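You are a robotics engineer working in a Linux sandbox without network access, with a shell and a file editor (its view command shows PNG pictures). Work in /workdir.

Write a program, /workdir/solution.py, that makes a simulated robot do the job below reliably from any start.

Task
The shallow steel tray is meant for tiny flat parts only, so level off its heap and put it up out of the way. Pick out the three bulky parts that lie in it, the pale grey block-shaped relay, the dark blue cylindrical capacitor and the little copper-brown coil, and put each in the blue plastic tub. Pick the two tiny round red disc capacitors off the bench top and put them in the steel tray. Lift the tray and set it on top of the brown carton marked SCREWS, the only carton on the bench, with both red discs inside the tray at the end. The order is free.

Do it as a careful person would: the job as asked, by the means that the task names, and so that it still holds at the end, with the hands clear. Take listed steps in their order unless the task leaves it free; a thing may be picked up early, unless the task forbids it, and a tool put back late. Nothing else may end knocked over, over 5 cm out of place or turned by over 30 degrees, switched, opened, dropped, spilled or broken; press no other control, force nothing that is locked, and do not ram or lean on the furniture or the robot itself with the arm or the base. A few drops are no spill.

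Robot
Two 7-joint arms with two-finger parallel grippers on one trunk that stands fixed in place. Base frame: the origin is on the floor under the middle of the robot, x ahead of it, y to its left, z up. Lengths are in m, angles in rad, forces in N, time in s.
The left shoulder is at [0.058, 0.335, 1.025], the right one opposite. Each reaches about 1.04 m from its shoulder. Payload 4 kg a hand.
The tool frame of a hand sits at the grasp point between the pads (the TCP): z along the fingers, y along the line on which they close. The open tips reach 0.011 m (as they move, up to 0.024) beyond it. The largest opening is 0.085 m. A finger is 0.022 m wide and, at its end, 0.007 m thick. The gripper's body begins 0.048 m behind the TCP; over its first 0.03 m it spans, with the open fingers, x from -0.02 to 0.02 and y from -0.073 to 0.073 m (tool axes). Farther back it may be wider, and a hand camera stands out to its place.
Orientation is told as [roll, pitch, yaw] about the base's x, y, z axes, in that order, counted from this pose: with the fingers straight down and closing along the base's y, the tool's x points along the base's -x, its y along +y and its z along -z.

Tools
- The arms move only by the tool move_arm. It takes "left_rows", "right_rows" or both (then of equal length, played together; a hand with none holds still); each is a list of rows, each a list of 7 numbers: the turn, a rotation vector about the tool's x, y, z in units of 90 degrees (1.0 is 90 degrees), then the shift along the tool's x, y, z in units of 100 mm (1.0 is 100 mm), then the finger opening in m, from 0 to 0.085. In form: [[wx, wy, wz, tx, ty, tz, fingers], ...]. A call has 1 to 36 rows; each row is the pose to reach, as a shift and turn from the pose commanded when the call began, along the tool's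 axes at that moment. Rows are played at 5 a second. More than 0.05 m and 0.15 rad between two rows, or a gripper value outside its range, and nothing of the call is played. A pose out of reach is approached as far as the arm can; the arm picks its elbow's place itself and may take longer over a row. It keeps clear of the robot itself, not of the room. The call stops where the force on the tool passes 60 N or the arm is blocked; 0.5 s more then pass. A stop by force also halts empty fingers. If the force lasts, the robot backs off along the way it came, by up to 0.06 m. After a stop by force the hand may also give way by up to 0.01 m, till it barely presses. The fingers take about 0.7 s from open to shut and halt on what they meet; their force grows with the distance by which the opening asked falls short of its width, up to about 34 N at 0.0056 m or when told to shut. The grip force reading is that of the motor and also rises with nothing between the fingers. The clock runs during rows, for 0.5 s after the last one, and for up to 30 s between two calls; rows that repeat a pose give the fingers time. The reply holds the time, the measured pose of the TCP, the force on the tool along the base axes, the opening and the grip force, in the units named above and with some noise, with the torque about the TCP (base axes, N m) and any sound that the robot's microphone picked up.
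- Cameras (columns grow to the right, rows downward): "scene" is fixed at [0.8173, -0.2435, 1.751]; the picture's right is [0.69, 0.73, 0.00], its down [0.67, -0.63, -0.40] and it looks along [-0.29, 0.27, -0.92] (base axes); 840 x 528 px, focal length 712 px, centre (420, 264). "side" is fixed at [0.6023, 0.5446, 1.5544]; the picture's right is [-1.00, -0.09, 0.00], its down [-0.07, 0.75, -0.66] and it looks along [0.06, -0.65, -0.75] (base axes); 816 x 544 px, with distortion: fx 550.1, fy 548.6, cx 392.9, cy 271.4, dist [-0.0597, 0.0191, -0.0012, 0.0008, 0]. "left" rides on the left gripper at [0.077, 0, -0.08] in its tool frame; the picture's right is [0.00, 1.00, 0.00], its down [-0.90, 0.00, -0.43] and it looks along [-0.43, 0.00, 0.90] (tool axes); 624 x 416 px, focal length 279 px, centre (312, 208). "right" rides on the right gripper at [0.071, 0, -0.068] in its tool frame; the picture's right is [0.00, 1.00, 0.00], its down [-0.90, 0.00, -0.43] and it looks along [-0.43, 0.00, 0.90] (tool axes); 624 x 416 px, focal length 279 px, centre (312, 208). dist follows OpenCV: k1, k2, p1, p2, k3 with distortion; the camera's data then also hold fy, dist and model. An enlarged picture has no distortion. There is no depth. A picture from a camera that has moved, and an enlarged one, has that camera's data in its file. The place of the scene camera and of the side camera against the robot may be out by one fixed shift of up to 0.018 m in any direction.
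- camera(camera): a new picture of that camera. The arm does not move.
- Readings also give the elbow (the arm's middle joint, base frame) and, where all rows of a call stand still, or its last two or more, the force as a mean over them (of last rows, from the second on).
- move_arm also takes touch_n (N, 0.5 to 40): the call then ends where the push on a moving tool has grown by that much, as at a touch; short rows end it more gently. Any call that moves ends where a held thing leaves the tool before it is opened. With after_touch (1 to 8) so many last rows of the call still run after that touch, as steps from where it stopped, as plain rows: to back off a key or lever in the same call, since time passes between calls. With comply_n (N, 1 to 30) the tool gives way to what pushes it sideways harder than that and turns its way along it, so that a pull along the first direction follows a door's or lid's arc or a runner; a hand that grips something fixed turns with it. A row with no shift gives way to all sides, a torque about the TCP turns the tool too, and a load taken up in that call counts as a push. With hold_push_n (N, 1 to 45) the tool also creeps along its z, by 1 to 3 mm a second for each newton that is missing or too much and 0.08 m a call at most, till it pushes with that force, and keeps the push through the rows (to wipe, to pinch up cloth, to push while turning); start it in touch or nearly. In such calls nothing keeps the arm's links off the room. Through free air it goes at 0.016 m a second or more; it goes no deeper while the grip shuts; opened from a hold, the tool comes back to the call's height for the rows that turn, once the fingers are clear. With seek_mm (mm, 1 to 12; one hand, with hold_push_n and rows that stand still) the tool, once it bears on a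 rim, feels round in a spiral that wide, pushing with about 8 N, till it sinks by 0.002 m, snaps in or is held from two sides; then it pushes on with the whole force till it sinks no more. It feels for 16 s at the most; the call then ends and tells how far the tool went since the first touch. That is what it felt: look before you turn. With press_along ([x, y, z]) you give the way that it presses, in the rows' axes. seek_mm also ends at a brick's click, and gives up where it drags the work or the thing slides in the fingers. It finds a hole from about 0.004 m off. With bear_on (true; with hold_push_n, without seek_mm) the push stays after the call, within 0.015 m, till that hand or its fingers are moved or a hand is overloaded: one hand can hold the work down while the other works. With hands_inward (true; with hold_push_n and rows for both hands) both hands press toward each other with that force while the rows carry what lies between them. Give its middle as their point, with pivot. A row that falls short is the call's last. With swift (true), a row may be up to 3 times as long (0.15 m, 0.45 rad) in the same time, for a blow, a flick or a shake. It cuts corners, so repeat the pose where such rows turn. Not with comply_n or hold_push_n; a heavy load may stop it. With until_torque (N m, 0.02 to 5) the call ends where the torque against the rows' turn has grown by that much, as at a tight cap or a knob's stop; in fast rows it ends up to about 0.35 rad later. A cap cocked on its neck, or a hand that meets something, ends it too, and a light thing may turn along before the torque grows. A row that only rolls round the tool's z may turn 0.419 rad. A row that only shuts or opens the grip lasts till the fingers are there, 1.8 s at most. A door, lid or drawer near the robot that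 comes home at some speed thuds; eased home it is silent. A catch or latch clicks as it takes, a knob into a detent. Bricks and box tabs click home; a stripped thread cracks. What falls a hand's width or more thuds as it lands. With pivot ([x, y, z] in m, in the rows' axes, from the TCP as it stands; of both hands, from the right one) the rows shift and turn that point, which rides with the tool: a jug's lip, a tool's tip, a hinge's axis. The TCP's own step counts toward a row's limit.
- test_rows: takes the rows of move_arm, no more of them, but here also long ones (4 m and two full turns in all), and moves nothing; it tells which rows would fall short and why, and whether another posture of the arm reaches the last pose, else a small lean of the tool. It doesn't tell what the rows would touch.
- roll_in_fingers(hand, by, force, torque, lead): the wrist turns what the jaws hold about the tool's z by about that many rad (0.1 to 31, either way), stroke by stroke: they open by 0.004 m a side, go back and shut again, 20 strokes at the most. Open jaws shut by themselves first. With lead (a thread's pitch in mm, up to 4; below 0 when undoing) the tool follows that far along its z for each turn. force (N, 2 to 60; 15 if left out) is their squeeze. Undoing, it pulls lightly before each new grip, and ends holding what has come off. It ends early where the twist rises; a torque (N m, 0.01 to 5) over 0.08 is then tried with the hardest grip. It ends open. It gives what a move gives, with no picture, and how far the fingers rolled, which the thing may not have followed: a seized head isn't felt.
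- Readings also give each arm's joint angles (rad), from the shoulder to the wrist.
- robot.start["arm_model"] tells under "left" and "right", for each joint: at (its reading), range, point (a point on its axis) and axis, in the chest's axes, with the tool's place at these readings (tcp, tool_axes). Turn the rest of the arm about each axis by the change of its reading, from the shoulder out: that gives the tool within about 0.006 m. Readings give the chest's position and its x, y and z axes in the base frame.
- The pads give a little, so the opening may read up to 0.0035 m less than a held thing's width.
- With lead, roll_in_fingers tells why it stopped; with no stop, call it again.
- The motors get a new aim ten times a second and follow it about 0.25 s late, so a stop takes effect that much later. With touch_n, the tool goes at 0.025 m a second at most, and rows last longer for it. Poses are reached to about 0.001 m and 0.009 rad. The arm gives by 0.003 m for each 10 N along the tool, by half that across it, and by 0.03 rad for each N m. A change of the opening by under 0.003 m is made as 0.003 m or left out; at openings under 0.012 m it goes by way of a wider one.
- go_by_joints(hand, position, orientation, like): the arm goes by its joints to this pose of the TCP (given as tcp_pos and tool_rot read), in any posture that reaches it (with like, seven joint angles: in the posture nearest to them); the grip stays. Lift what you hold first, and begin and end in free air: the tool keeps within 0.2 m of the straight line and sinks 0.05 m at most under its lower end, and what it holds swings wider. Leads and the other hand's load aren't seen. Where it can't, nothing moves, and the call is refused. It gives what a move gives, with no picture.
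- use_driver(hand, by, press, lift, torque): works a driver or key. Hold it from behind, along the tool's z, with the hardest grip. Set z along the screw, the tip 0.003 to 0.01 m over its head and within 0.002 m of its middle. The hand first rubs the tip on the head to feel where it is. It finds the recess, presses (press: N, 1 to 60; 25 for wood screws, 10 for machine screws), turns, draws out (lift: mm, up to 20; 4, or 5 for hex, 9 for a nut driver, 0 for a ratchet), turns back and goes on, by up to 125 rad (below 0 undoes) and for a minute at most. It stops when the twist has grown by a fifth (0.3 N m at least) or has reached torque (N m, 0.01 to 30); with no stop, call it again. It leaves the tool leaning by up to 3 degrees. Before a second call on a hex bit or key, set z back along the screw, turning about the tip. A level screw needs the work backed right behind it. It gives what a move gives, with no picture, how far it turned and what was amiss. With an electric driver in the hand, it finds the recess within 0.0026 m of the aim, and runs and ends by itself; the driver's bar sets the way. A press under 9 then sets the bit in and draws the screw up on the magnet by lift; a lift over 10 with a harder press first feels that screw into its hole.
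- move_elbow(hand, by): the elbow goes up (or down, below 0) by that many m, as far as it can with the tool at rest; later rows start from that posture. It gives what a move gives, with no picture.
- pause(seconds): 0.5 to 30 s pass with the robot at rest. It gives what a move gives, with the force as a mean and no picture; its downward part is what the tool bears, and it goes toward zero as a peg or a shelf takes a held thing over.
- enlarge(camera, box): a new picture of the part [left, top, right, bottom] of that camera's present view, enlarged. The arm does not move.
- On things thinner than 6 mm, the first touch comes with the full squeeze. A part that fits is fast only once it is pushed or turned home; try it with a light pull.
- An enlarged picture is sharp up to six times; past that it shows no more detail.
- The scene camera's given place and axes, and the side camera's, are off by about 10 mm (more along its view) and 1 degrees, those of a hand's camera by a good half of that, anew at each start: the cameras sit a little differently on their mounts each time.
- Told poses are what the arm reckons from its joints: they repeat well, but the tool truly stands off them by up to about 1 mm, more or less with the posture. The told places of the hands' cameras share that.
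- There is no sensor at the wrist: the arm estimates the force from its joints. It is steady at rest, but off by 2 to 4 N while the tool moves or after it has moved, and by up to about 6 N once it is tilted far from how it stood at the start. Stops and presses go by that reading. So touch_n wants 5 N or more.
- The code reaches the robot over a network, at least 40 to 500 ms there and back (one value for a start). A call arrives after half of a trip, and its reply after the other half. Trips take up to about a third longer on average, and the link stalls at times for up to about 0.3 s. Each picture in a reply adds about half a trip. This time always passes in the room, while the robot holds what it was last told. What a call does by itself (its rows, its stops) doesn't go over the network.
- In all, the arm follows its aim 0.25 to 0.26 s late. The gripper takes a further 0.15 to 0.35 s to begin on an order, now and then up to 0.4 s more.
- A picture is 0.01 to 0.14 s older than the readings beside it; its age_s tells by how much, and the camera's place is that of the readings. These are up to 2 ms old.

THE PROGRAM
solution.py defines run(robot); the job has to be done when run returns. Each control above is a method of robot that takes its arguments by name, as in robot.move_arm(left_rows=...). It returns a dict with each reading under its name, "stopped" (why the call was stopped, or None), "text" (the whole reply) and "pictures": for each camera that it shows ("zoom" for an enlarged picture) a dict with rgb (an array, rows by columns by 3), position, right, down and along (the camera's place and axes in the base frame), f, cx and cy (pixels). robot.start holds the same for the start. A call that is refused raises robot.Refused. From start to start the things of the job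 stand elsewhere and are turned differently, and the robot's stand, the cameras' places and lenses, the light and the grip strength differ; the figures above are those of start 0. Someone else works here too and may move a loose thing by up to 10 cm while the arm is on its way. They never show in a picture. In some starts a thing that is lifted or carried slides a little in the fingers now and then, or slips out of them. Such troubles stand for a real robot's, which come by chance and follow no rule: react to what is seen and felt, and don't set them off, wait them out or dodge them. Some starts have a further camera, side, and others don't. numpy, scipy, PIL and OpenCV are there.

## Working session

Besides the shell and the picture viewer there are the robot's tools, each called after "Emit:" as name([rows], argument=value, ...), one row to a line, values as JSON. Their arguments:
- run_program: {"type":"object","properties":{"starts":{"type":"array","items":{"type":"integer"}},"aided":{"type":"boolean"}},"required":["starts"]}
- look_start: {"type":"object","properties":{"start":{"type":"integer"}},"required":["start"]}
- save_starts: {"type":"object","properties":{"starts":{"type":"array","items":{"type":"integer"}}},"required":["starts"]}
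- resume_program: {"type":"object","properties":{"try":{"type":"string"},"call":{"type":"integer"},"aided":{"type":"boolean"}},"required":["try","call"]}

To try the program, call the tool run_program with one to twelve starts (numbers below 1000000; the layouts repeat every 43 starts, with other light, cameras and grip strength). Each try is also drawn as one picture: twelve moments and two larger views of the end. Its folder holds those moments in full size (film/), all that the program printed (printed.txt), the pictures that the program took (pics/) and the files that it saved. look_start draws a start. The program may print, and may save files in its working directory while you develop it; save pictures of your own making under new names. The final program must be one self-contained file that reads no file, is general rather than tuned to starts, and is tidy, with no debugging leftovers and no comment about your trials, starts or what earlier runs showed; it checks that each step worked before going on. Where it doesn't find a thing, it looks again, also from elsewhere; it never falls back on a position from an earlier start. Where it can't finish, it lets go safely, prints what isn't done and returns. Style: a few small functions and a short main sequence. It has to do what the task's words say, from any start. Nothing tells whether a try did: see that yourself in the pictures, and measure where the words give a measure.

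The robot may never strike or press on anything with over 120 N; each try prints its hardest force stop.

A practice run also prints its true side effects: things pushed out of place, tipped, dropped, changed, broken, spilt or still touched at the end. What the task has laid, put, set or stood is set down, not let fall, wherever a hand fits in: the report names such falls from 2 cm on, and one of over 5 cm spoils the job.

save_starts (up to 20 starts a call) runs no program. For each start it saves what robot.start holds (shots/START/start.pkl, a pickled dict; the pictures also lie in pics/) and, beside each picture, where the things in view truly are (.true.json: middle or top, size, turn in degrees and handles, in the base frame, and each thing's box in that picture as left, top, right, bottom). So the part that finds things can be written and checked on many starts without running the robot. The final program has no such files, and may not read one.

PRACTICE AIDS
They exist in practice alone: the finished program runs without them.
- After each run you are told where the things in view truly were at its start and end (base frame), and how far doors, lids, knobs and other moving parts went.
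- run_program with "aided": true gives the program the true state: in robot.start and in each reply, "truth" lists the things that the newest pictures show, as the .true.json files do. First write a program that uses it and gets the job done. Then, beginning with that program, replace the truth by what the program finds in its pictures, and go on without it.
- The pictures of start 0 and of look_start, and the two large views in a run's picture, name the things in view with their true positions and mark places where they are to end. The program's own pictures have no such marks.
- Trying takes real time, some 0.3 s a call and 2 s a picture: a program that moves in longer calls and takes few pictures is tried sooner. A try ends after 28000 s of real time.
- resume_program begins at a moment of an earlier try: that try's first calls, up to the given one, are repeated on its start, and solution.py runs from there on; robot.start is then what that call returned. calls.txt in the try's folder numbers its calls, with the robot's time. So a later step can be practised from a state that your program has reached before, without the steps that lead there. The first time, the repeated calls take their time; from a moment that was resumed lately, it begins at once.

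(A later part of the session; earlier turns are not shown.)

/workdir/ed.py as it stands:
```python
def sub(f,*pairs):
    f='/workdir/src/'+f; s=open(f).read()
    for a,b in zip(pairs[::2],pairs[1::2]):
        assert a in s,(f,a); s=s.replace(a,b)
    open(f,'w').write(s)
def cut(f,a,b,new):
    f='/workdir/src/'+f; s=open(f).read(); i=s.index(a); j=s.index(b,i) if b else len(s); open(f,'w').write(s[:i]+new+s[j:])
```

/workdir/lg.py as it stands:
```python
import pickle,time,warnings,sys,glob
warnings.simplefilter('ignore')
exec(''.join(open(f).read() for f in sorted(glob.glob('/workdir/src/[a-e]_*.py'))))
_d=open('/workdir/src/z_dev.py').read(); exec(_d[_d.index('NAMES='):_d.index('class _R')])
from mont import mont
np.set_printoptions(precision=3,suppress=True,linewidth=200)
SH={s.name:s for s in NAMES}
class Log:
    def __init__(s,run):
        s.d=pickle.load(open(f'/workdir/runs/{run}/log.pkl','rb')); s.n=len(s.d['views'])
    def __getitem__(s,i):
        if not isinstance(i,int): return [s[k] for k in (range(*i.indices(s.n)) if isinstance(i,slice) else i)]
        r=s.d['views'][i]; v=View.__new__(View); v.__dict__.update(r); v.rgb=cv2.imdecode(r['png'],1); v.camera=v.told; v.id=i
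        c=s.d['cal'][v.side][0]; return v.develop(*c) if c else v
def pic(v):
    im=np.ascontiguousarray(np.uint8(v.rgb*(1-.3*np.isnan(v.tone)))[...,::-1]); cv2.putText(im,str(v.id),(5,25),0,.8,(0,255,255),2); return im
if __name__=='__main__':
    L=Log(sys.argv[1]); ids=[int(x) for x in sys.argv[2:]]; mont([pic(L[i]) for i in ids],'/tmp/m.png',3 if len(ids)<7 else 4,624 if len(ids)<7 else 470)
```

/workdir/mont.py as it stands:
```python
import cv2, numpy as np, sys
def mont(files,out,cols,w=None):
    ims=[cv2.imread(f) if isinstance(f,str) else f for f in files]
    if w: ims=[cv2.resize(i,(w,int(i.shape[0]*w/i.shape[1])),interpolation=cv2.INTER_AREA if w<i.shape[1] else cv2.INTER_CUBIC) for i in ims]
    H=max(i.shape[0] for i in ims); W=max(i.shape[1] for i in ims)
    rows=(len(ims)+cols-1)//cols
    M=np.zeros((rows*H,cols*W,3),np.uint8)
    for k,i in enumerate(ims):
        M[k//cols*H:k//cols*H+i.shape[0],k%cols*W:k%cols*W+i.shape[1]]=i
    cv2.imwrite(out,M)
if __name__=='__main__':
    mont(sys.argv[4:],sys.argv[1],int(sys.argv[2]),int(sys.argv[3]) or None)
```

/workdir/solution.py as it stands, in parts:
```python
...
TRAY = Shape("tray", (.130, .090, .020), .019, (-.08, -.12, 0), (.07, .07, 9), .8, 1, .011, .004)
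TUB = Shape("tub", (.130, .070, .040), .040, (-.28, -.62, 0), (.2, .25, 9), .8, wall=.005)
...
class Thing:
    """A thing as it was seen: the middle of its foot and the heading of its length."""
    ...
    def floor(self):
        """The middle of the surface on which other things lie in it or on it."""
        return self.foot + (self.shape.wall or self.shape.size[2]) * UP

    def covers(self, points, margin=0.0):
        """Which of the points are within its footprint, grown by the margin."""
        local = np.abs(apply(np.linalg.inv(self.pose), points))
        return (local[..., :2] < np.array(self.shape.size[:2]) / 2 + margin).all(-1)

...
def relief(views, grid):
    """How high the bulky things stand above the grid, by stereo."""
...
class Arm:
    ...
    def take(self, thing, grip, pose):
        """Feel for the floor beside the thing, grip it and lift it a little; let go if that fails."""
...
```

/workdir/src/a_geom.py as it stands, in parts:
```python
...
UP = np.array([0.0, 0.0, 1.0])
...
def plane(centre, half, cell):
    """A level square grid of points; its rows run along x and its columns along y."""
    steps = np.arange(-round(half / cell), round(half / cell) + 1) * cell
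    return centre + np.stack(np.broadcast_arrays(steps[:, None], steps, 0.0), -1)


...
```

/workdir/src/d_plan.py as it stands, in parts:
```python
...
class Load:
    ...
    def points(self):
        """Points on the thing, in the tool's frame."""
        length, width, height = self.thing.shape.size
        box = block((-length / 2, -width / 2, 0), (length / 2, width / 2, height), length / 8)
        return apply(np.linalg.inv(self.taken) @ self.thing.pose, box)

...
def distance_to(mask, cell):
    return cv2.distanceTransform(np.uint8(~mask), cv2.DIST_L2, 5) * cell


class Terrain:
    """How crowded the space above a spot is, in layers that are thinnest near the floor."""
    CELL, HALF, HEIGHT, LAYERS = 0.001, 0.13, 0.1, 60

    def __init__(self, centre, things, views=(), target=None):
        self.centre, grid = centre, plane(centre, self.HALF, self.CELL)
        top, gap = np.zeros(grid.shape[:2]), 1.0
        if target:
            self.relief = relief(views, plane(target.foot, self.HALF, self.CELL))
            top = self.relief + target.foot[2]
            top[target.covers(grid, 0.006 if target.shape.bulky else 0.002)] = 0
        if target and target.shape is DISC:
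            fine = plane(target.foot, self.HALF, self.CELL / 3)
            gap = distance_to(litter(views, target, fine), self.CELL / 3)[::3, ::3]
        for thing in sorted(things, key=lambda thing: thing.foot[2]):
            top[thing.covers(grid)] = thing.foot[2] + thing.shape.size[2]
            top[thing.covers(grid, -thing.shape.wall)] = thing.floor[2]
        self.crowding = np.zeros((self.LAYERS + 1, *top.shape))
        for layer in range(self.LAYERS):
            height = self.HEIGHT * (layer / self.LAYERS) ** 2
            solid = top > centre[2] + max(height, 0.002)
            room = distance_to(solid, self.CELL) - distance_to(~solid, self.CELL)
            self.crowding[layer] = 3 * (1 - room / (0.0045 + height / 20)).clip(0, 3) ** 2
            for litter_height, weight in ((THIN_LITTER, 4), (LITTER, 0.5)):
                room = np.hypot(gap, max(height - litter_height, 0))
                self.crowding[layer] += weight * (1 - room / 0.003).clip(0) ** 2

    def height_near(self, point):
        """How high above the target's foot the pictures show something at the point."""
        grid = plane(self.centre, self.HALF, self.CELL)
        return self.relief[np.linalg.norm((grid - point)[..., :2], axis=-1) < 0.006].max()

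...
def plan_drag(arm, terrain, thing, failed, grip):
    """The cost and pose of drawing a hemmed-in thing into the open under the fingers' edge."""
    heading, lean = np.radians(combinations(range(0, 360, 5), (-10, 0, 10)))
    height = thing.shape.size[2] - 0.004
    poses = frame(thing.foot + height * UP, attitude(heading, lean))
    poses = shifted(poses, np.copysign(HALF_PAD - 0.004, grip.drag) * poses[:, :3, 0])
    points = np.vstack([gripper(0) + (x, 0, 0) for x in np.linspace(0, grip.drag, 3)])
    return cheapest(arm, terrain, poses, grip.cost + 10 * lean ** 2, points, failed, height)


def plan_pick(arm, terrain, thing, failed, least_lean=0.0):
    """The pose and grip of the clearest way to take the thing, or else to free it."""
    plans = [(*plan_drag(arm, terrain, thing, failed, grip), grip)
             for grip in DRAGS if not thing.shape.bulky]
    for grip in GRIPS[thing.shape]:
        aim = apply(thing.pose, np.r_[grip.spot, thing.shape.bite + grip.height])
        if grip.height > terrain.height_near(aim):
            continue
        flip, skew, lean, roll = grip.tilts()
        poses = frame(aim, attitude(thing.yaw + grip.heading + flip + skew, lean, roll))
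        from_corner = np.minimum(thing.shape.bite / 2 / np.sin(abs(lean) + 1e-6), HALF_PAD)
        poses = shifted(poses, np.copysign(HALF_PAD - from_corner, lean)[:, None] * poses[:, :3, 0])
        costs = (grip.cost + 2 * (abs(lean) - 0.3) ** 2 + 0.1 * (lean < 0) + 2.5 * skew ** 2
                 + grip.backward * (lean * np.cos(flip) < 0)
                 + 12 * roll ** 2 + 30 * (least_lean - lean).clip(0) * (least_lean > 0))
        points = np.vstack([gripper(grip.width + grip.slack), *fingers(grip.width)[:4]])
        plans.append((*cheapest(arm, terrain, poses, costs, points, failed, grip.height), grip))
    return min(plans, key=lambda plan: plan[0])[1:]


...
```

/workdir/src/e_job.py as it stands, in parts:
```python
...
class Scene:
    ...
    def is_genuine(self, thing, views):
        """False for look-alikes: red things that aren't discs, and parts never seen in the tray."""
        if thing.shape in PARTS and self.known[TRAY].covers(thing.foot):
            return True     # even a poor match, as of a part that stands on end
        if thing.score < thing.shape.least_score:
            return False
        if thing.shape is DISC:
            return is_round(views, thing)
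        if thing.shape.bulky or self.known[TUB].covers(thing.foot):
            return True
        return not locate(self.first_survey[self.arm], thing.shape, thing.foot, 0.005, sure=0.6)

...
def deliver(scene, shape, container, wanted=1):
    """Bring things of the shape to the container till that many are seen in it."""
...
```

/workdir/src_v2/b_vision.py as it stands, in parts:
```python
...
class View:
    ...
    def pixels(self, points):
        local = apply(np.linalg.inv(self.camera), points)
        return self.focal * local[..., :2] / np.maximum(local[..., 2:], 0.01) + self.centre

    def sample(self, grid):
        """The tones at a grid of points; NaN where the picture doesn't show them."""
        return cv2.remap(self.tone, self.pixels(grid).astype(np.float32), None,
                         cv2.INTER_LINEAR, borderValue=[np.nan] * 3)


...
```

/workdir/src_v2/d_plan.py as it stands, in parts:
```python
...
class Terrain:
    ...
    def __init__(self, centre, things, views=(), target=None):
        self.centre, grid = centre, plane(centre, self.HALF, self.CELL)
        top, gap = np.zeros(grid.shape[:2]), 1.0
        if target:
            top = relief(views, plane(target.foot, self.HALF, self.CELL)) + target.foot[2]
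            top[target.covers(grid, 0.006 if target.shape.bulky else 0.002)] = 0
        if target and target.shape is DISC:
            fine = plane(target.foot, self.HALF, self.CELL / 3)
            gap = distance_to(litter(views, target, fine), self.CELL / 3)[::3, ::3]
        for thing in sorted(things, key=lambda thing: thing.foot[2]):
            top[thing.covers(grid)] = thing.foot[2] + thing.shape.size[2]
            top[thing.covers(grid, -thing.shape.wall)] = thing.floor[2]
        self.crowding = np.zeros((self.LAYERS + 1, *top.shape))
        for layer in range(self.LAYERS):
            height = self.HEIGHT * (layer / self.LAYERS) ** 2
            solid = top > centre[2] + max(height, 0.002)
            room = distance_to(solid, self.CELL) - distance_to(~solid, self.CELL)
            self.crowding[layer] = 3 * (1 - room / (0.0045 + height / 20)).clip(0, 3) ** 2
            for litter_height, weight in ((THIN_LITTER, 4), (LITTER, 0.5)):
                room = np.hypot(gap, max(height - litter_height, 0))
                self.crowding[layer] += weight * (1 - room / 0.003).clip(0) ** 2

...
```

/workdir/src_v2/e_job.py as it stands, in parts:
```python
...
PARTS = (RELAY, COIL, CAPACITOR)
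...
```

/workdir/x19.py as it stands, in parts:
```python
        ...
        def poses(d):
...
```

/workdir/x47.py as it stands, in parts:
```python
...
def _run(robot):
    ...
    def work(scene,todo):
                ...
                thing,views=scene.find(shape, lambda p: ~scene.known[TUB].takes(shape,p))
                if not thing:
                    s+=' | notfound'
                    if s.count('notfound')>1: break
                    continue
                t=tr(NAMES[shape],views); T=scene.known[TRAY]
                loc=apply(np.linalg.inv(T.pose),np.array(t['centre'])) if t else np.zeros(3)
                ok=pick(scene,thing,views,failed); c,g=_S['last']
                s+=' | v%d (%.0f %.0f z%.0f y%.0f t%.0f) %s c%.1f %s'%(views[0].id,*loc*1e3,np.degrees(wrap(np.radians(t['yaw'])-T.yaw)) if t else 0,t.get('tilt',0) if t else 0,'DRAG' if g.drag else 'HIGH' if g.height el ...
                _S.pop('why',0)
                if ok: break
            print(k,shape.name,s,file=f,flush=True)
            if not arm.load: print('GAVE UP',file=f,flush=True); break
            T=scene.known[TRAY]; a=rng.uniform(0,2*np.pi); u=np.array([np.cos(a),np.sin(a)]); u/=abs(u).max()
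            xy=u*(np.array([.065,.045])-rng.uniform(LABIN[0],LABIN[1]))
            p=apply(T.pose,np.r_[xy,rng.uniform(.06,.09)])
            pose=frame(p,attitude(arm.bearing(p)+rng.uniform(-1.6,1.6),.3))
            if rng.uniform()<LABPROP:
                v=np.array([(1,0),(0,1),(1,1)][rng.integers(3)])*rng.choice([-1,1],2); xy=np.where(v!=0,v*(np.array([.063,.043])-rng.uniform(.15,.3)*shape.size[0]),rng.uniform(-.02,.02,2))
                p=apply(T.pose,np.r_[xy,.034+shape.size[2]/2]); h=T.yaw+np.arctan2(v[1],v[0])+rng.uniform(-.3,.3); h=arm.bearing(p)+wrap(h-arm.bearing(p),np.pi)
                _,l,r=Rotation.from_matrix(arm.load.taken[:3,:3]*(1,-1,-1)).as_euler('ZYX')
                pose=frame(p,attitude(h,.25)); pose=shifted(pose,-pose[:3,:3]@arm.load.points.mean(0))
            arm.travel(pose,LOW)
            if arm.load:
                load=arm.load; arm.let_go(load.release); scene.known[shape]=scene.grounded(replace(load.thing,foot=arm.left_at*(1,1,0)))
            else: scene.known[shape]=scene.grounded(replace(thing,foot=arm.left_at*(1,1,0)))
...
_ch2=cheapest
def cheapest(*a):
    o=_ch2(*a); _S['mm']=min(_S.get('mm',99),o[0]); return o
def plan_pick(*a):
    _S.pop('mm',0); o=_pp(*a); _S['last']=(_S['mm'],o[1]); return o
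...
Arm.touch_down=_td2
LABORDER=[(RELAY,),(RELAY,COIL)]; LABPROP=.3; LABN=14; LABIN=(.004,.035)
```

```bash
cd /workdir && for d in runs/052_* runs/053_*; do echo == $d; grep -E "plan_pick|touch_down|set_fingers 0.0(04|06|12|08|24)0|pick |deliver|LOST|MOVED|count|Error" $d/dev.txt | sed 's/ cpu.*//; s/ F\[.*//' | cut -c1-110; done
```

```text
== runs/052_start3
[66 250s] count relay in tub: 0
[96 302s] count relay in tub: 0
[96 302s] deliver relay False ========
[102 310s] plan_pick coil cost 0.00 (0.670 -0.000 0.790) h1 l17 r-0 w0.0115+0.0100 spot (0, 0)
[108 323s] touch_down 0.7 mm
[110 327s] set_fingers 0.0040 -> 0.0119 f26
[111 329s] pick coil HELD 0.0119
[115 339s] touch_down -0.7 mm
[126 354s] count coil in tub: 1
[126 354s] deliver coil True ========
[132 362s] plan_pick capacitor cost 0.00 (0.651 -0.015 0.790) h82 l17 r-0 w0.0145+0.0100 spot (0, 0)
[138 375s] touch_down 18.5 mm
[140 379s] pick capacitor FAILED
[148 390s] plan_pick capacitor cost 1.53 (0.658 -0.012 0.797) h-35 l-0 r-0 w0.0000+0.0000 spot (0, 0)
[153 402s] touch_down 4.9 mm
[155 407s] pick capacitor FAILED
[163 418s] plan_pick capacitor cost 1.50 (0.665 -0.017 0.797) h155 l-0 r0 w0.0000+0.0000 spot (0, 0)
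[168 433s] touch_down 4.8 mm
[170 437s] pick capacitor FAILED
[178 450s] plan_pick capacitor cost 1.50 (0.670 -0.015 0.797) h25 l-0 r-0 w0.0000+0.0000 spot (0, 0)
[183 462s] touch_down 5.0 mm
[185 467s] pick capacitor FAILED
[193 477s] plan_pick capacitor cost 1.13 (0.672 -0.018 0.792) h79 l15 r10 w0.0145+0.0050 spot (0, 0)
[199 491s] touch_down 0.5 mm
[201 494s] set_fingers 0.0060 -> 0.0148 f31
[202 497s] pick capacitor HELD 0.0148
[206 507s] touch_down -0.9 mm
[217 524s] count capacitor in tub: 1
[217 524s] deliver capacitor True ========
[223 532s] plan_pick relay cost 1.04 (0.645 0.002 0.792) h-16 l-17 r10 w0.0280+0.0100 spot (0, 0)
[229 546s] touch_down 0.2 mm
[231 550s] set_fingers 0.0120 -> 0.0293 f36
[232 552s] pick relay HELD 0.0293
[236 563s] touch_down -1.1 mm
[237 563s] confirm tub MOVED 0.22 0.46
[243 577s] count relay in tub: 0
[246 590s] touch_down -2.3 mm
[256 605s] count relay in tub: 1
[256 605s] deliver relay True ========
== runs/053_start5
[54 286s] count relay in tub: 0
[78 324s] count relay in tub: 0
[78 324s] deliver relay False ========
[84 332s] plan_pick coil cost 3.42 (0.672 0.002 0.794) h20 l-0 r-0 w0.0000+0.0000 spot (0, 0)
[89 343s] touch_down 4.9 mm
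[91 347s] pick coil FAILED
[99 356s] plan_pick coil cost 2.85 (0.675 0.003 0.794) h20 l-0 r-0 w0.0000+0.0000 spot (0, 0)
[104 367s] touch_down 4.9 mm
[106 371s] pick coil FAILED
[114 381s] plan_pick coil cost 0.66 (0.670 -0.002 0.791) h32 l32 r5 w0.0115+0.0100 spot (0, 0)
[120 392s] touch_down 0.5 mm
[122 395s] set_fingers 0.0040 -> 0.0120 f29
[123 397s] pick coil HELD 0.0120
[127 408s] touch_down -0.3 mm
[138 421s] count coil in tub: 1
[138 421s] deliver coil True ========
[144 429s] plan_pick capacitor cost 0.00 (0.655 -0.006 0.790) h124 l15 r-0 w0.0145+0.0100 spot (0, 0)
[150 441s] touch_down 25.2 mm
[152 444s] pick capacitor FAILED
[160 455s] plan_pick capacitor cost 0.00 (0.652 0.010 0.790) h-49 l17 r-0 w0.0145+0.0100 spot (0, 0)
[166 470s] touch_down 0.4 mm
[168 474s] set_fingers 0.0060 -> 0.0148 f26
[169 476s] pick capacitor HELD 0.0148
[173 488s] touch_down -1.0 mm
[184 500s] count capacitor in tub: 1
[184 500s] deliver capacitor True ========
[190 507s] plan_pick relay cost 1.50 (0.634 -0.029 0.805) h0 l-0 r-0 w0.0000+0.0000 spot (0, 0)
[195 518s] touch_down 2.5 mm
[197 522s] pick relay FAILED
[205 532s] plan_pick relay cost 1.50 (0.629 -0.033 0.805) h150 l-0 r0 w0.0000+0.0000 spot (0, 0)
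[210 545s] touch_down 2.5 mm
[212 549s] pick relay FAILED
[220 561s] plan_pick relay cost 1.50 (0.639 -0.046 0.805) h-100 l-0 r0 w0.0000+0.0000 spot (0, 0)
[225 575s] touch_down 2.5 mm
[227 579s] pick relay FAILED
[235 591s] plan_pick relay cost 1.50 (0.635 -0.060 0.805) h75 l-0 r0 w0.0000+0.0000 spot (0, 0)
[240 602s] touch_down 2.5 mm
[242 607s] pick relay FAILED
[274 654s] count relay in tub: 0
[304 699s] count relay in tub: 0
[304 699s] deliver relay False ========
```

```bash
cd /workdir && grep -E "v[0-9]+\+3 r0.10 .* relay" runs/053_start5/dev.txt | cut -c1-90; python3 - <<'EOF'
from lg import *
ims=[]
for r in ('053_start5','052_start3'):
  L=Log(r)
  ids=[x[0][0] for x in L.d['locate'] if x[1]=='relay' and len(x[0])==3 and x[3]>.09]
  for i in ids:
    V=L[i:i+3]; t=[t for v in V for t in v.truth if t['name']=='relay']
    if not t: continue
    t=t[0]; c=np.array(t['centre']); g=plane(c+.01*UP,.005,.001)
    print(r,i,t['centre'],t['tilt'],[np.nanmedian(v.sample(g),(0,1)) for v in V[:2]])
    if r=='053_start5': ims.append(np.ascontiguousarray(cv2.remap(V[0].rgb,V[0].pixels(plane(c+.01*UP,.04,.0003)).astype(np.float32),None,1)[...,::-1]))
mont(ims[:12],'/tmp/m.png',6,267)
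for r in ('051_start3','051_start5','051_start8','051_start12'):
    L=Log(r); V=L[12:15]; t=[t for v in V for t in v.truth if t['name']=='relay'][0]; c=np.array(t['centre']); g=plane(c+.011*UP,.008,.001)
    print(r,[np.nanmedian(v.sample(g),(0,1)) for v in V[:2]],'floor',np.nanmedian(V[0].sample(g+(-.02,.025,-.022)),(0,1)))
EOF
```

```text
    v15+3 r0.10 no relay 0.57 @(0.642 -0.012 0.764 -12) err(1.0 6.0 43)
    v27+3 r0.10 no relay 0.56 @(0.642 -0.012 0.764 -12) err(1.0 6.0 43)
    v67+3 r0.10    relay 0.90 @(0.641 -0.029 0.764 78) err(0.5 0.5 -48)
    v70+3 r0.10    relay 0.82 @(0.623 -0.030 0.764 80) err(-0.0 0.0 -48)
    v73+3 r0.10    relay 0.79 @(0.640 -0.039 0.764 79) err(-0.5 0.0 -64)
    v76+3 r0.10    relay 0.71 @(0.637 -0.053 0.764 89) err(-1.0 1.0 -56)
    v79+3 r0.10    relay 0.72 @(0.633 -0.070 0.764 89) err(-0.5 0.5 -57)
    v79+3 r0.10 no relay 0.35 @(0.723 -0.072 0.764 53) err(90.5 -1.0 87)
    v88+3 r0.10    relay 0.74 @(0.633 -0.070 0.764 89) err(-0.5 0.5 -57)
    v88+3 r0.10 no relay 0.34 @(0.723 -0.073 0.764 52) err(90.0 -2.0 86)
    v94+3 r0.10    relay 0.76 @(0.633 -0.070 0.764 89) err(-0.5 0.5 -57)
    v94+3 r0.10 no relay 0.35 @(0.723 -0.072 0.764 53) err(90.5 -1.0 87)
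    v103+3 r0.10    relay 0.69 @(0.633 -0.070 0.764 89) err(-0.5 0.5 -57)
    v103+3 r0.10 no relay 0.35 @(0.723 -0.073 0.764 52) err(90.0 -2.0 86)
053_start5 15 [0.641, -0.018, 0.782] 72 [array([-0.009, -0.098, -0.174], dtype=float32), array([-0.009, -0.08 ,  0.046], dtype=float32)]
053_start5 27 [0.641, -0.018, 0.782] 72 [array([-0.008, -0.096, -0.204], dtype=float32), array([-0.009, -0.079, -0.033], dtype=float32)]
053_start5 67 [0.641, -0.03, 0.774] 90 [array([-0.068, -0.148,  0.259], dtype=float32), array([-0.063, -0.144,  0.205], dtype=float32)]
053_start5 70 [0.623, -0.03, 0.774] 90 [array([-0.075, -0.162,  0.089], dtype=float32), array([-0.064, -0.144,  0.239], dtype=float32)]
053_start5 73 [0.641, -0.039, 0.774] 90 [array([-0.07 , -0.153,  0.246], dtype=float32), array([-0.062, -0.143,  0.299], dtype=float32)]
053_start5 76 [0.638, -0.054, 0.774] 90 [array([-0.067, -0.151,  0.186], dtype=float32), array([-0.059, -0.139,  0.247], dtype=float32)]
053_start5 79 [0.633, -0.071, 0.774] 90 [array([-0.063, -0.146,  0.158], dtype=float32), array([-0.057, -0.136,  0.243], dtype=float32)]
053_start5 79 [0.633, -0.071, 0.774] 90 [array([-0.063, -0.146,  0.158], dtype=float32), array([-0.057, -0.136,  0.243], dtype=float32)]
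053_start5 88 [0.633, -0.071, 0.774] 90 [array([-0.066, -0.151,  0.216], dtype=float32), array([-0.057, -0.136,  0.243], dtype=float32)]
053_start5 88 [0.633, -0.071, 0.774] 90 [array([-0.066, -0.151,  0.216], dtype=float32), array([-0.057, -0.136,  0.243], dtype=float32)]
053_start5 94 [0.633, -0.071, 0.774] 90 [array([-0.064, -0.145,  0.238], dtype=float32), array([-0.058, -0.136,  0.286], dtype=float32)]
053_start5 94 [0.633, -0.071, 0.774] 90 [array([-0.064, -0.145,  0.238], dtype=float32), array([-0.058, -0.136,  0.286], dtype=float32)]
053_start5 103 [0.633, -0.071, 0.774] 90 [array([-0.066, -0.152,  0.106], dtype=float32), array([-0.058, -0.136,  0.248], dtype=float32)]
053_start5 103 [0.633, -0.071, 0.774] 90 [array([-0.066, -0.152,  0.106], dtype=float32), array([-0.058, -0.136,  0.248], dtype=float32)]
052_start3 15 [0.637, 0.001, 0.783] 145 [array([-0.05 , -0.11 , -0.051], dtype=float32), array([-0.039, -0.096, -0.057], dtype=float32)]
052_start3 18 [0.637, 0.001, 0.783] 145 [array([-0.051, -0.11 , -0.103], dtype=float32), array([-0.036, -0.094, -0.081], dtype=float32)]
052_start3 27 [0.637, 0.001, 0.783] 145 [array([-0.054, -0.111, -0.085], dtype=float32), array([-0.036, -0.095,  0.004], dtype=float32)]
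052_start3 33 [0.637, 0.001, 0.783] 145 [array([-0.05 , -0.108, -0.004], dtype=float32), array([-0.037, -0.095, -0.088], dtype=float32)]
052_start3 42 [0.637, 0.001, 0.783] 145 [array([-0.052, -0.11 , -0.071], dtype=float32), array([-0.037, -0.094, -0.046], dtype=float32)]
052_start3 79 [0.64, 0.007, 0.775] 180 [array([-0.079, -0.15 ,  0.248], dtype=float32), array([-0.071, -0.14 ,  0.354], dtype=float32)]
051_start3 [array([-0.079, -0.17 ,  0.431], dtype=float32), array([-0.074, -0.164,  0.294], dtype=float32)] floor [-0.07  -0.096 -0.004]
051_start5 [array([-0.103, -0.187,  0.327], dtype=float32), array([-0.132, -0.187,  0.457], dtype=float32)] floor [-0.07  -0.115 -0.066]
051_start8 [array([-0.082, -0.182,  0.358], dtype=float32), array([-0.084, -0.183,  0.435], dtype=float32)] floor [-0.075 -0.11  -0.06 ]
051_start12 [array([-0.084, -0.177,  0.367], dtype=float32), array([-0.079, -0.166,  0.385], dtype=float32)] floor [-0.069 -0.096 -0.032]
```

View /tmp/m.png

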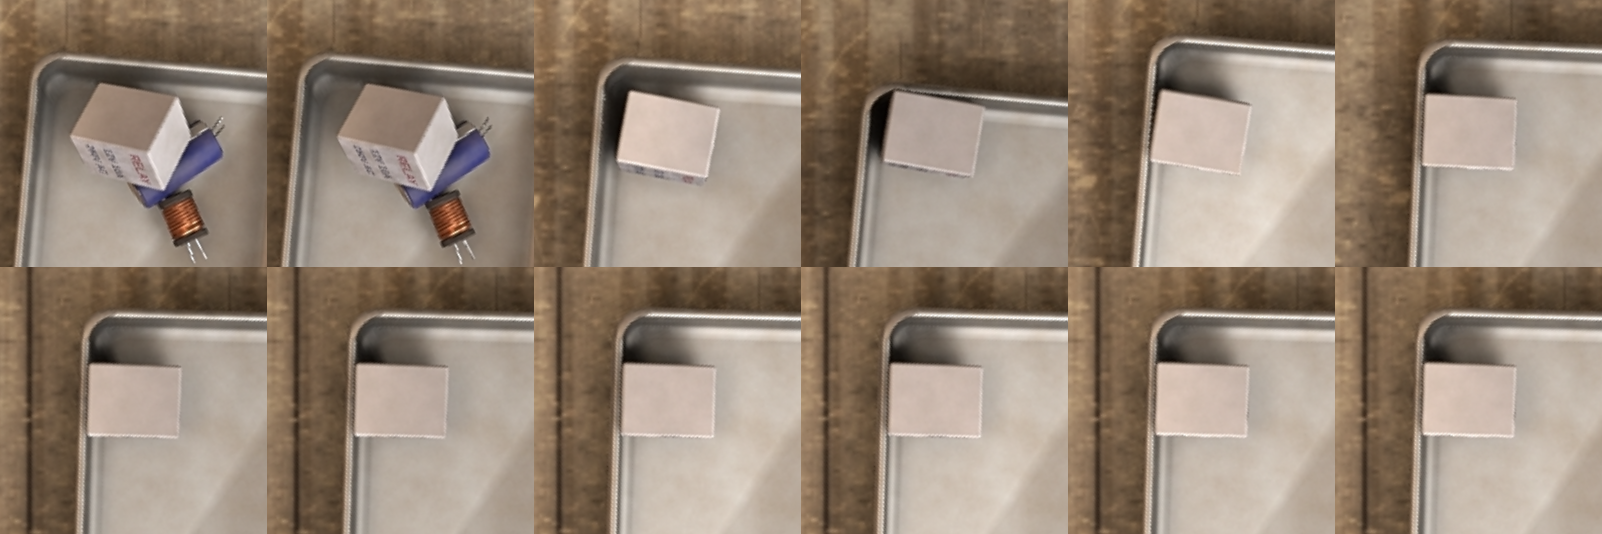

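```bash
cd /workdir && python3 - <<'EOF'
from ed import sub,cut
sub('d_plan.py','''            self.relief = relief(views, plane(target.foot, self.HALF, self.CELL))
            top = self.relief + target.foot[2]
''','''            top = relief(views, plane(target.foot, self.HALF, self.CELL))
            self.peaks, top = cv2.dilate(top, np.ones((9, 9))), top + target.foot[2]
''','''        self.crowding = np.zeros((self.LAYERS + 1''','''        self.room = distance_to(top > centre[2] + 0.002, self.CELL)
        self.crowding = np.zeros((self.LAYERS + 1''')
cut('d_plan.py','    def height_near','\n\ndef cheapest','''    def cells(self, points):
        x, y, _ = np.moveaxis((points - self.centre + self.HALF) / self.CELL + 0.5, -1, 0)
        return x.astype(int), y.astype(int)

    def cost(self, points):
        layers = np.sqrt(abs(points[..., 2] - self.centre[2]) / self.HEIGHT) * self.LAYERS
        index = np.ravel_multi_index((layers.astype(int), *self.cells(points)),
                                     self.crowding.shape, mode="clip")
        return self.crowding.take(index).max(-1, initial=0)
''')
sub('d_plan.py','if grip.height > terrain.height_near(aim):','if grip.height > terrain.peaks[terrain.cells(aim)]:',
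'''    return cheapest(arm, terrain, poses, grip.cost + 10 * lean ** 2, points, failed, height)''',
'''    room = terrain.room[terrain.cells(thing.foot + grip.drag * poses[:, :3, 0])].clip(0, 0.04)
    costs = grip.cost + 10 * lean ** 2 + 60 * (room.max() - room)
    return cheapest(arm, terrain, poses, costs, points, failed, height)''',
'''    """How crowded the space above a spot is, in layers that are thinnest near the floor."""
''','''    """The space round a spot: its crowding in layers, the room on its floor and the heights seen."""
''')
sub('e_job.py','self.known[TRAY].covers(thing.foot):','self.known[TRAY].covers(thing.foot, 0.005):')
s=open('/workdir/x47.py').read()
s=s.replace("""            if not arm.load: print('GAVE UP',file=f,flush=True); break
""","""            if not arm.load:
                rest=[p for p in PARTS if p not in order]
                print('GAVE UP',file=f,flush=True)
                if not rest: break
                for p in rest: scene.known[p]=Thing(p,scene.known[TRAY].floor); print('  other',p.name,deliver(scene,p,TUB),file=f,flush=True)
                order=PARTS; scene.known[shape]=Thing(shape,scene.known[TRAY].floor); continue
""").replace("LABIN=(.004,.035)","LABIN=(-.015,.03)").replace("LABPROP=.3","LABPROP=.15").replace("s+=' | v%d (%.0f %.0f z%.0f y%.0f t%.0f) %s c%.1f %s'%(views[0].id,","s+=' | v%d s%.2f (%.0f %.0f z%.0f y%.0f t%.0f) %s c%.1f %s'%(views[0].id,thing.score,")
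open('/workdir/x47.py','w').write(s)
EOF
cat src/[a-e]_*.py src/z_dev.py x47.py > solution.py; python3 -m py_compile solution.py
```

```text
(no output)
```

Emit:
run_program(starts=[46,48,51,55], aided=true)

```text
start 46: the program ran to its end; ended at 733 s after 405 calls; force stops 0; side effects: parts tray was let fall 3 cm into its place; picture: runs/054_start46/film.png
truly, at the start (base frame, m): relay middle [0.72, -0.01, 0.775], turned -180.0 degrees; blue parts tub middle [0.708, -0.122, 0.78], turned -176.0 degrees; capacitor middle [0.642, -0.006, 0.771], turned -90.0 degrees; choke coil middle [0.684, -0.012, 0.77], turned -180.0 degrees; disc capacitor middle [0.67, 0.409, 0.763], turned -139.0 degrees; parts tray middle [0.68, -0.01, 0.77], turned 175.0 degrees; disc capacitor middle [0.713, 0.32, 0.762], turned -69.0 degrees; spares box middle [0.701, -0.262, 0.805], turned -87.0 degrees; far socket switch middle [0.523, 0.345, 0.798], turned to -10.0 degrees (shut -10.0, open 10.0); black plug adapter middle [0.514, 0.401, 0.812], turned -120.0 degrees; iron rest middle [0.565, 0.12, 0.782], turned -92.0 degrees; heat sink middle [0.574, 0.284, 0.775], turned -130.0 degrees; middle socket switch middle [0.545, 0.383, 0.798], turned to -10.0 degrees (shut -10.0, open 10.0); extension board middle [0.528, 0.393, 0.778], turned -120.0 degrees; orange iron plug middle [0.54, 0.434, 0.808], turned -120.0 degrees; near socket switch middle [0.566, 0.419, 0.798], turned to -10.0 degrees (shut -10.0, open 10.0)
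truly, at the end (base frame, m): relay middle [0.621, -0.051, 0.77], turned -41.0 degrees; blue parts tub middle [0.708, -0.122, 0.78], turned -176.0 degrees; capacitor middle [0.644, 0.004, 0.771], turned 84.0 degrees; choke coil middle [0.7, 0.02, 0.77], turned -151.0 degrees; disc capacitor middle [0.67, 0.409, 0.763], turned -139.0 degrees; parts tray middle [0.673, 0.046, 0.77], turned -151.0 degrees; disc capacitor middle [0.713, 0.32, 0.762], turned -69.0 degrees; spares box middle [0.701, -0.262, 0.805], turned -87.0 degrees; black plug adapter middle [0.514, 0.401, 0.812], turned -120.0 degrees; orange iron plug middle [0.54, 0.434, 0.808], turned -120.0 degrees; near socket switch middle [0.566, 0.419, 0.798], turned to -10.0 degrees (shut -10.0, open 10.0); middle socket switch middle [0.545, 0.383, 0.798], turned to -10.0 degrees (shut -10.0, open 10.0); far socket switch middle [0.523, 0.345, 0.798], turned to -10.0 degrees (shut -10.0, open 10.0); extension board middle [0.528, 0.393, 0.778], turned -120.0 degrees; soldering iron middle [0.571, 0.35, 0.773], turned -123.0 degrees; silver capacitor middle [0.629, 0.389, 0.767], turned -150.0 degrees
truly, parts that move: far socket switch turns from -10 (shut) to 10 (open) degrees: -10 at the start, -10 to -10 on the way, -10 at the end; middle socket switch turns from -10 (shut) to 10 (open) degrees: -10 at the start, -10 to -10 on the way, -10 at the end; near socket switch turns from -10 (shut) to 10 (open) degrees: -10 at the start, -10 to -10 on the way, -10 at the end; sprung battery contact slides from 0 (shut) to 4 (open) mm: -0 at the start, -0 to -0 on the way, -0 at the end; black test button slides from 0 (shut) to 1 (open) mm: -0 at the start, -0 to -0 on the way, -0 at the end; tester switch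 turns from -10 (shut) to 10 (open) degrees: -10 at the start, -10 to -10 on the way, -10 at the end; mains switch turns from -10 (shut) to 10 (open) degrees: 10 at the start, 10 to 10 on the way, 10 at the end

start 48: the program ran to its end; ended at 748 s after 437 calls; force stops 0; side effects: none; picture: runs/054_start48/film.png
truly, at the start (base frame, m): relay middle [0.72, -0.01, 0.775], turned 180.0 degrees; blue parts tub middle [0.575, -0.207, 0.78], turned 18.0 degrees; capacitor middle [0.642, -0.006, 0.771], turned -90.0 degrees; choke coil middle [0.684, -0.012, 0.77], turned 180.0 degrees; disc capacitor middle [0.75, 0.089, 0.762], turned 45.0 degrees; parts tray middle [0.68, -0.01, 0.77], turned 175.0 degrees; disc capacitor middle [0.801, 0.384, 0.762], turned -93.0 degrees; spares box middle [0.821, -0.225, 0.805], turned 128.0 degrees; far socket switch middle [0.523, 0.345, 0.798], turned to -10.0 degrees (shut -10.0, open 10.0); black plug adapter middle [0.514, 0.401, 0.812], turned -120.0 degrees; middle socket switch middle [0.546, 0.383, 0.798], turned to -10.0 degrees (shut -10.0, open 10.0); heat sink middle [0.574, 0.284, 0.775], turned -130.0 degrees; orange iron plug middle [0.54, 0.434, 0.808], turned -120.0 degrees; extension board middle [0.529, 0.392, 0.778], turned -120.0 degrees; near socket switch middle [0.567, 0.419, 0.798], turned to -10.0 degrees (shut -10.0, open 10.0); iron rest middle [0.565, 0.12, 0.782], turned -92.0 degrees
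truly, at the end (base frame, m): relay middle [0.709, -0.001, 0.778], turned -35.0 degrees; blue parts tub middle [0.575, -0.207, 0.78], turned 18.0 degrees; capacitor middle [0.634, -0.017, 0.771], turned -82.0 degrees; choke coil middle [0.688, 0.028, 0.77], turned 176.0 degrees; disc capacitor middle [0.773, 0.073, 0.762], turned -20.0 degrees; parts tray middle [0.686, -0.008, 0.77], turned 175.0 degrees; disc capacitor middle [0.801, 0.384, 0.762], turned -93.0 degrees; spares box middle [0.821, -0.225, 0.805], turned 128.0 degrees; black plug adapter middle [0.514, 0.401, 0.812], turned -120.0 degrees; orange iron plug middle [0.54, 0.434, 0.808], turned -120.0 degrees; near socket switch middle [0.567, 0.419, 0.798], turned to -10.0 degrees (shut -10.0, open 10.0); middle socket switch middle [0.546, 0.383, 0.798], turned to -10.0 degrees (shut -10.0, open 10.0); far socket switch middle [0.523, 0.345, 0.798], turned to -10.0 degrees (shut -10.0, open 10.0); extension board middle [0.529, 0.392, 0.778], turned -120.0 degrees; soldering iron middle [0.571, 0.349, 0.773], turned -123.0 degrees; silver capacitor middle [0.629, 0.388, 0.767], turned -150.0 degrees
truly, parts that move: far socket switch turns from -10 (shut) to 10 (open) degrees: -10 at the start, -10 to -10 on the way, -10 at the end; middle socket switch turns from -10 (shut) to 10 (open) degrees: -10 at the start, -10 to -10 on the way, -10 at the end; near socket switch turns from -10 (shut) to 10 (open) degrees: -10 at the start, -10 to -10 on the way, -10 at the end; sprung battery contact slides from 0 (shut) to 4 (open) mm: -0 at the start, -0 to -0 on the way, -0 at the end; black test button slides from 0 (shut) to 1 (open) mm: -0 at the start, -0 to -0 on the way, -0 at the end; tester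 switch turns from -10 (shut) to 10 (open) degrees: -10 at the start, -10 to -10 on the way, -10 at the end; mains switch turns from -10 (shut) to 10 (open) degrees: 10 at the start, 10 to 10 on the way, 10 at the end

start 51: the program ran to its end; ended at 1034 s after 596 calls; force stops 0; side effects: none; picture: runs/054_start51/film.png
truly, at the start (base frame, m): relay middle [0.72, -0.06, 0.775], turned 180.0 degrees; blue parts tub middle [0.761, -0.257, 0.78], turned 62.0 degrees; capacitor middle [0.642, -0.056, 0.771], turned -90.0 degrees; choke coil middle [0.684, -0.062, 0.77], turned 180.0 degrees; disc capacitor middle [0.672, 0.041, 0.762], turned -149.0 degrees; parts tray middle [0.68, -0.06, 0.77], turned 175.0 degrees; disc capacitor middle [0.781, 0.333, 0.762], turned 100.0 degrees; spares box middle [0.58, -0.338, 0.805], turned -9.0 degrees; far socket switch middle [0.523, 0.295, 0.798], turned to -10.0 degrees (shut -10.0, open 10.0); iron rest middle [0.565, 0.07, 0.782], turned -92.0 degrees; black plug adapter middle [0.514, 0.351, 0.812], turned -120.0 degrees; heat sink middle [0.574, 0.234, 0.775], turned -130.0 degrees; middle socket switch middle [0.545, 0.333, 0.798], turned to -10.0 degrees (shut -10.0, open 10.0); orange iron plug middle [0.54, 0.384, 0.808], turned -120.0 degrees; extension board middle [0.529, 0.342, 0.778], turned -120.0 degrees; mains switch middle [0.478, -0.334, 0.637], turned to 10.0 degrees (shut -10.0, open 10.0)
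truly, at the end (base frame, m): relay middle [0.78, -0.24, 0.775], turned 162.0 degrees; blue parts tub middle [0.761, -0.258, 0.78], turned 62.0 degrees; capacitor middle [0.756, -0.291, 0.771], turned 154.0 degrees; choke coil middle [0.642, -0.145, 0.772], turned 31.0 degrees; disc capacitor middle [0.672, 0.041, 0.762], turned -149.0 degrees; parts tray middle [0.685, -0.057, 0.77], turned 175.0 degrees; disc capacitor middle [0.781, 0.333, 0.762], turned 100.0 degrees; spares box middle [0.58, -0.338, 0.805], turned -9.0 degrees; orange iron plug middle [0.54, 0.384, 0.808], turned -120.0 degrees; black plug adapter middle [0.514, 0.351, 0.812], turned -120.0 degrees; near socket switch middle [0.567, 0.369, 0.798], turned to -10.0 degrees (shut -10.0, open 10.0); middle socket switch middle [0.545, 0.333, 0.798], turned to -10.0 degrees (shut -10.0, open 10.0); extension board middle [0.529, 0.342, 0.778], turned -120.0 degrees; far socket switch middle [0.523, 0.295, 0.798], turned to -10.0 degrees (shut -10.0, open 10.0); soldering iron middle [0.571, 0.299, 0.773], turned -123.0 degrees; insulated spade terminal middle [0.629, 0.361, 0.763], turned -110.0 degrees
truly, parts that move: far socket switch turns from -10 (shut) to 10 (open) degrees: -10 at the start, -10 to -10 on the way, -10 at the end; middle socket switch turns from -10 (shut) to 10 (open) degrees: -10 at the start, -10 to -10 on the way, -10 at the end; mains switch turns from -10 (shut) to 10 (open) degrees: 10 at the start, 10 to 10 on the way, 10 at the end; near socket switch turns from -10 (shut) to 10 (open) degrees: -10 at the start, -10 to -10 on the way, -10 at the end; sprung battery contact slides from 0 (shut) to 4 (open) mm: -0 at the start, -0 to -0 on the way, -0 at the end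; black test button slides from 0 (shut) to 1 (open) mm: -0 at the start, -0 to -0 on the way, -0 at the end; tester switch turns from -10 (shut) to 10 (open) degrees: -10 at the start, -10 to -10 on the way, -10 at the end

start 55: the program ran to its end; ended at 728 s after 361 calls; force stops 0; side effects: none; picture: runs/054_start55/film.png
truly, at the start (base frame, m): relay middle [0.72, -0.01, 0.775], turned 180.0 degrees; blue parts tub middle [0.797, -0.188, 0.78], turned 133.0 degrees; capacitor middle [0.642, -0.006, 0.771], turned -90.0 degrees; choke coil middle [0.684, -0.012, 0.77], turned 180.0 degrees; disc capacitor middle [0.671, 0.087, 0.762], turned -21.0 degrees; parts tray middle [0.68, -0.01, 0.77], turned 175.0 degrees; disc capacitor middle [0.802, 0.368, 0.762], turned -145.0 degrees; spares box middle [0.601, -0.189, 0.805], turned -173.0 degrees; far socket switch middle [0.523, 0.345, 0.798], turned to -10.0 degrees (shut -10.0, open 10.0); black plug adapter middle [0.514, 0.401, 0.812], turned -120.0 degrees; heat sink middle [0.574, 0.284, 0.775], turned -130.0 degrees; middle socket switch middle [0.546, 0.383, 0.798], turned to -10.0 degrees (shut -10.0, open 10.0); iron rest middle [0.565, 0.12, 0.782], turned -92.0 degrees; orange iron plug middle [0.54, 0.434, 0.808], turned -120.0 degrees; extension board middle [0.529, 0.392, 0.778], turned -120.0 degrees; near socket switch middle [0.567, 0.419, 0.798], turned to -10.0 degrees (shut -10.0, open 10.0)
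truly, at the end (base frame, m): relay middle [0.79, -0.167, 0.775], turned -147.0 degrees; blue parts tub middle [0.8, -0.188, 0.78], turned 133.0 degrees; capacitor middle [0.827, -0.221, 0.771], turned 133.0 degrees; choke coil middle [0.735, -0.027, 0.776], turned -48.0 degrees; disc capacitor middle [0.671, 0.087, 0.762], turned -21.0 degrees; parts tray middle [0.686, -0.005, 0.77], turned 175.0 degrees; disc capacitor middle [0.802, 0.368, 0.762], turned -145.0 degrees; spares box middle [0.601, -0.189, 0.805], turned -173.0 degrees; black plug adapter middle [0.514, 0.401, 0.812], turned -120.0 degrees; orange iron plug middle [0.54, 0.434, 0.808], turned -120.0 degrees; near socket switch middle [0.567, 0.419, 0.798], turned to -10.0 degrees (shut -10.0, open 10.0); middle socket switch middle [0.546, 0.383, 0.798], turned to -10.0 degrees (shut -10.0, open 10.0); far socket switch middle [0.523, 0.345, 0.798], turned to -10.0 degrees (shut -10.0, open 10.0); extension board middle [0.529, 0.392, 0.778], turned -120.0 degrees; soldering iron middle [0.571, 0.349, 0.773], turned -123.0 degrees; silver capacitor middle [0.629, 0.388, 0.767], turned -150.0 degrees
truly, parts that move: far socket switch turns from -10 (shut) to 10 (open) degrees: -10 at the start, -10 to -10 on the way, -10 at the end; middle socket switch turns from -10 (shut) to 10 (open) degrees: -10 at the start, -10 to -10 on the way, -10 at the end; near socket switch turns from -10 (shut) to 10 (open) degrees: -10 at the start, -10 to -10 on the way, -10 at the end; sprung battery contact slides from 0 (shut) to 4 (open) mm: -0 at the start, -0 to -0 on the way, -0 at the end; black test button slides from 0 (shut) to 1 (open) mm: -0 at the start, -0 to -0 on the way, -0 at the end; tester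 switch turns from -10 (shut) to 10 (open) degrees: -10 at the start, -10 to -10 on the way, -10 at the end; mains switch turns from -10 (shut) to 10 (open) degrees: 10 at the start, 10 to 10 on the way, 10 at the end
```

```bash
cd /workdir && for d in runs/054_*; do echo == $d; cat $d/lab.txt; grep -A8 Traceback $d/dev.txt; done
```

```text
== runs/054_start46
0 relay  | v15 s1.30 (-38 -5 z13 y5 t0) end c0.2 OK 27.9
1 relay  | v19 s1.12 (76 14 z9 y2 t0) HIGH c1.0 OK 22.0
2 relay  | v23 s1.07 (115 37 z8 y-62 t90) DRAG c1.5 T0 | v26 s1.04 (-125 2 z8 y58 t90) DRAG c1.6 T0 | v29 s1.15 (-105 -13 z8 y-58 t90) side c0.5 OK 22.0
3 relay  | v33 s1.02 (15 -16 z15 y-90 t95) end c1.0 OK 30.0
4 relay  | v37 s0.77 (-26 -26 z18 y88 t90) DRAG c1.5 T11 | v40 s0.75 (-14 -26 z18 y88 t90) HIGH c1.0 OK 22.0
5 relay  | v44 s1.13 (21 -11 z15 y90 t95) end c0.3 OK 28.3
6 relay  | v48 s1.24 (-26 -69 z9 y12 t0) HIGH c1.0 OK 19.9
7 relay  | v52 s1.12 (-31 -17 z16 y-149 t5) HIGH c1.0 OK 19.9
8 relay  | v56 s1.11 (3 18 z18 y90 t95) end c0.2 OK 27.9
9 relay  | v60 s1.14 (9 16 z18 y90 t93) side c0.0 OK 22.4
10 relay  | v64 s0.96 (-44 22 z25 y-128 t93) HIGH c1.2 mT1 | v68 s1.00 (-44 20 z18 y89 t93) DRAG c1.5 T6 | v71 s0.93 (-25 9 z12 y28 t90) DRAG c1.6 T-0 | v74 s1.03 (-23 9 z12 y48 t90) side c0.0 OK 22.0
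11 relay  | v78 s0.81 (-46 -3 z19 y162 t140) HIGH c1.0 mOK 19.9
12 relay  | v82 s1.01 (33 -17 z16 y-162 t90) side c1.9 OK 19.9
13 relay  | v86 s1.22 (35 9 z12 y-4 t90) side c0.0 OK 22.0
== runs/054_start48
0 relay  | v15 s1.29 (-40 -3 z16 y5 t0) end c0.2 OK 27.9
1 relay  | v19 s0.85 (-4 142 z11 y49 t90) end c0.3 mOK 27.9
2 relay  | v23 s1.15 (82 -67 z11 y4 t90) DRAG c1.5 T3 | v26 s1.31 (57 -69 z11 y160 t90) side c0.4 OK 22.5
3 relay  | v30 s1.05 (-9 -20 z19 y11 t90) side c0.2 OK 19.9
4 relay  | v34 s1.27 (-24 -20 z16 y-17 t0) side c0.4 OK 19.9
5 relay  | v38 s1.13 (84 65 z12 y-155 t0) HIGH c1.1 OK 19.9
6 relay  | v42 s1.16 (-40 24 z19 y6 t90) DRAG c1.8 T5 | v45 s1.09 (-7 26 z15 y-27 t90) end c1.2 OK 29.6
7 relay  | v49 s1.13 (-9 12 z15 y-35 t90) side c0.1 OK 22.1
8 relay  | v53 s0.95 (-6 -1 z19 y-111 t90) side c0.1 OK 19.9
9 relay  | v57 s0.74 (38 -22 z23 y-19 t135) HIGH c1.0 mOK 28.8
10 relay  | v61 s0.99 (19 -10 z19 y-43 t90) side c0.0 mOK 19.9
11 relay  | v65 s1.23 (91 33 z11 y124 t90) DRAG c1.5 T3 | v68 s1.20 (110 17 z11 y127 t90) DRAG c1.5 T3 | v71 s1.21 (94 33 z11 y155 t90) DRAG c1.5 T3 | v74 s1.21 (100 10 z11 y89 t90) DRAG c1.5 T3 | v77 s1.20 (121 -1 z11 y111 t90) DRAG c1.6 T2 | v80 s1.26 (105 18 z11 y-116 t90) side c1.0 OK 22.1
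12 relay  | v84 s1.50 (-43 -12 z16 y-103 t180) DRAG c1.8 T-0 | v87 s1.43 (-44 -10 z16 y-114 t180) side c1.2 OK 19.9
13 relay  | v91 s1.25 (-54 -112 z12 y89 t0) HIGH c1.2 OK 20.4
== runs/054_start51
0 coil  | v24 s1.19 (-4 3 z9 y5 t18) side c0.0 OK 11.7
1 coil  | v28 s0.93 (89 18 z5 y-138 t18) side c1.5 mOK 15.9
2 coil  | v32 s1.18 (18 35 z9 y-12 t54) DRAG c2.0 T4 | v35 s1.20 (19 29 z9 y-12 t126) DRAG c1.5 T5 | v38 s1.19 (14 21 z9 y-12 t162) side c0.6 OK 11.7
3 coil  | v42 s1.15 (42 -23 z9 y-156 t54) DRAG c1.5 T5 | v45 s1.20 (30 -24 z9 y-156 t18) DRAG c1.5 T4 | v48 s1.18 (23 -15 z9 y-157 t126) side c0.6 OK 11.7
4 coil  | v52 s1.06 (-32 -7 z9 y146 t90) side c0.0 OK 12.0
5 coil  | v56 s1.12 (44 -25 z9 y52 t162) DRAG c1.6 T4 | v59 s1.21 (32 -20 z9 y55 t54) side c0.2 OK 11.7
6 coil  | v63 s1.03 (70 93 z5 y-95 t18) side c0.0 OK 12.0
7 coil  | v67 s1.19 (-25 -20 z9 y175 t54) DRAG c1.5 T5 | v70 s1.15 (-14 -10 z9 y175 t162) side c0.0 OK 12.0
8 coil  | v74 s0.99 (92 -33 z5 y113 t90) side c0.4 OK 12.0
9 coil  | v78 s1.14 (30 115 z5 y51 t18) side c0.0 OK 12.0
10 coil  | v82 s1.05 (38 -76 z5 y-127 t54) side c0.0 OK 11.7
11 coil  | v86 s1.09 (-37 -7 z9 y147 t90) side c0.7 OK 12.0
12 coil  | v90 s1.02 (42 107 z5 y-123 t126) DRAG c1.6 T5 | notfound | notfound
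GAVE UP
  other capacitor True
13 coil  | notfound | notfound
GAVE UP
== runs/054_start55
0 coil  | v24 s1.16 (-6 -3 z10 y5 t18) side c0.0 OK 11.9
1 coil  | v28 s1.00 (89 -8 z6 y162 t126) side c0.0 OK 11.6
2 coil  | v32 s1.16 (-27 -23 z10 y164 t162) DRAG c1.8 T-3 | v35 s1.18 (-22 -17 z10 y163 t90) side c0.3 OK 11.9
3 coil  | v39 s1.20 (-26 20 z10 y164 t90) side c1.5 OK 11.6
4 coil  | v46 s0.70 (-20 11 z16 y-150 t90) side c0.0 mOK 11.9
5 coil  | notfound | notfound
GAVE UP
  other capacitor True
6 coil  | v92 s0.68 (-51 17 z16 y135 t90) DRAG c1.9 T8 | notfound | notfound
GAVE UP
```

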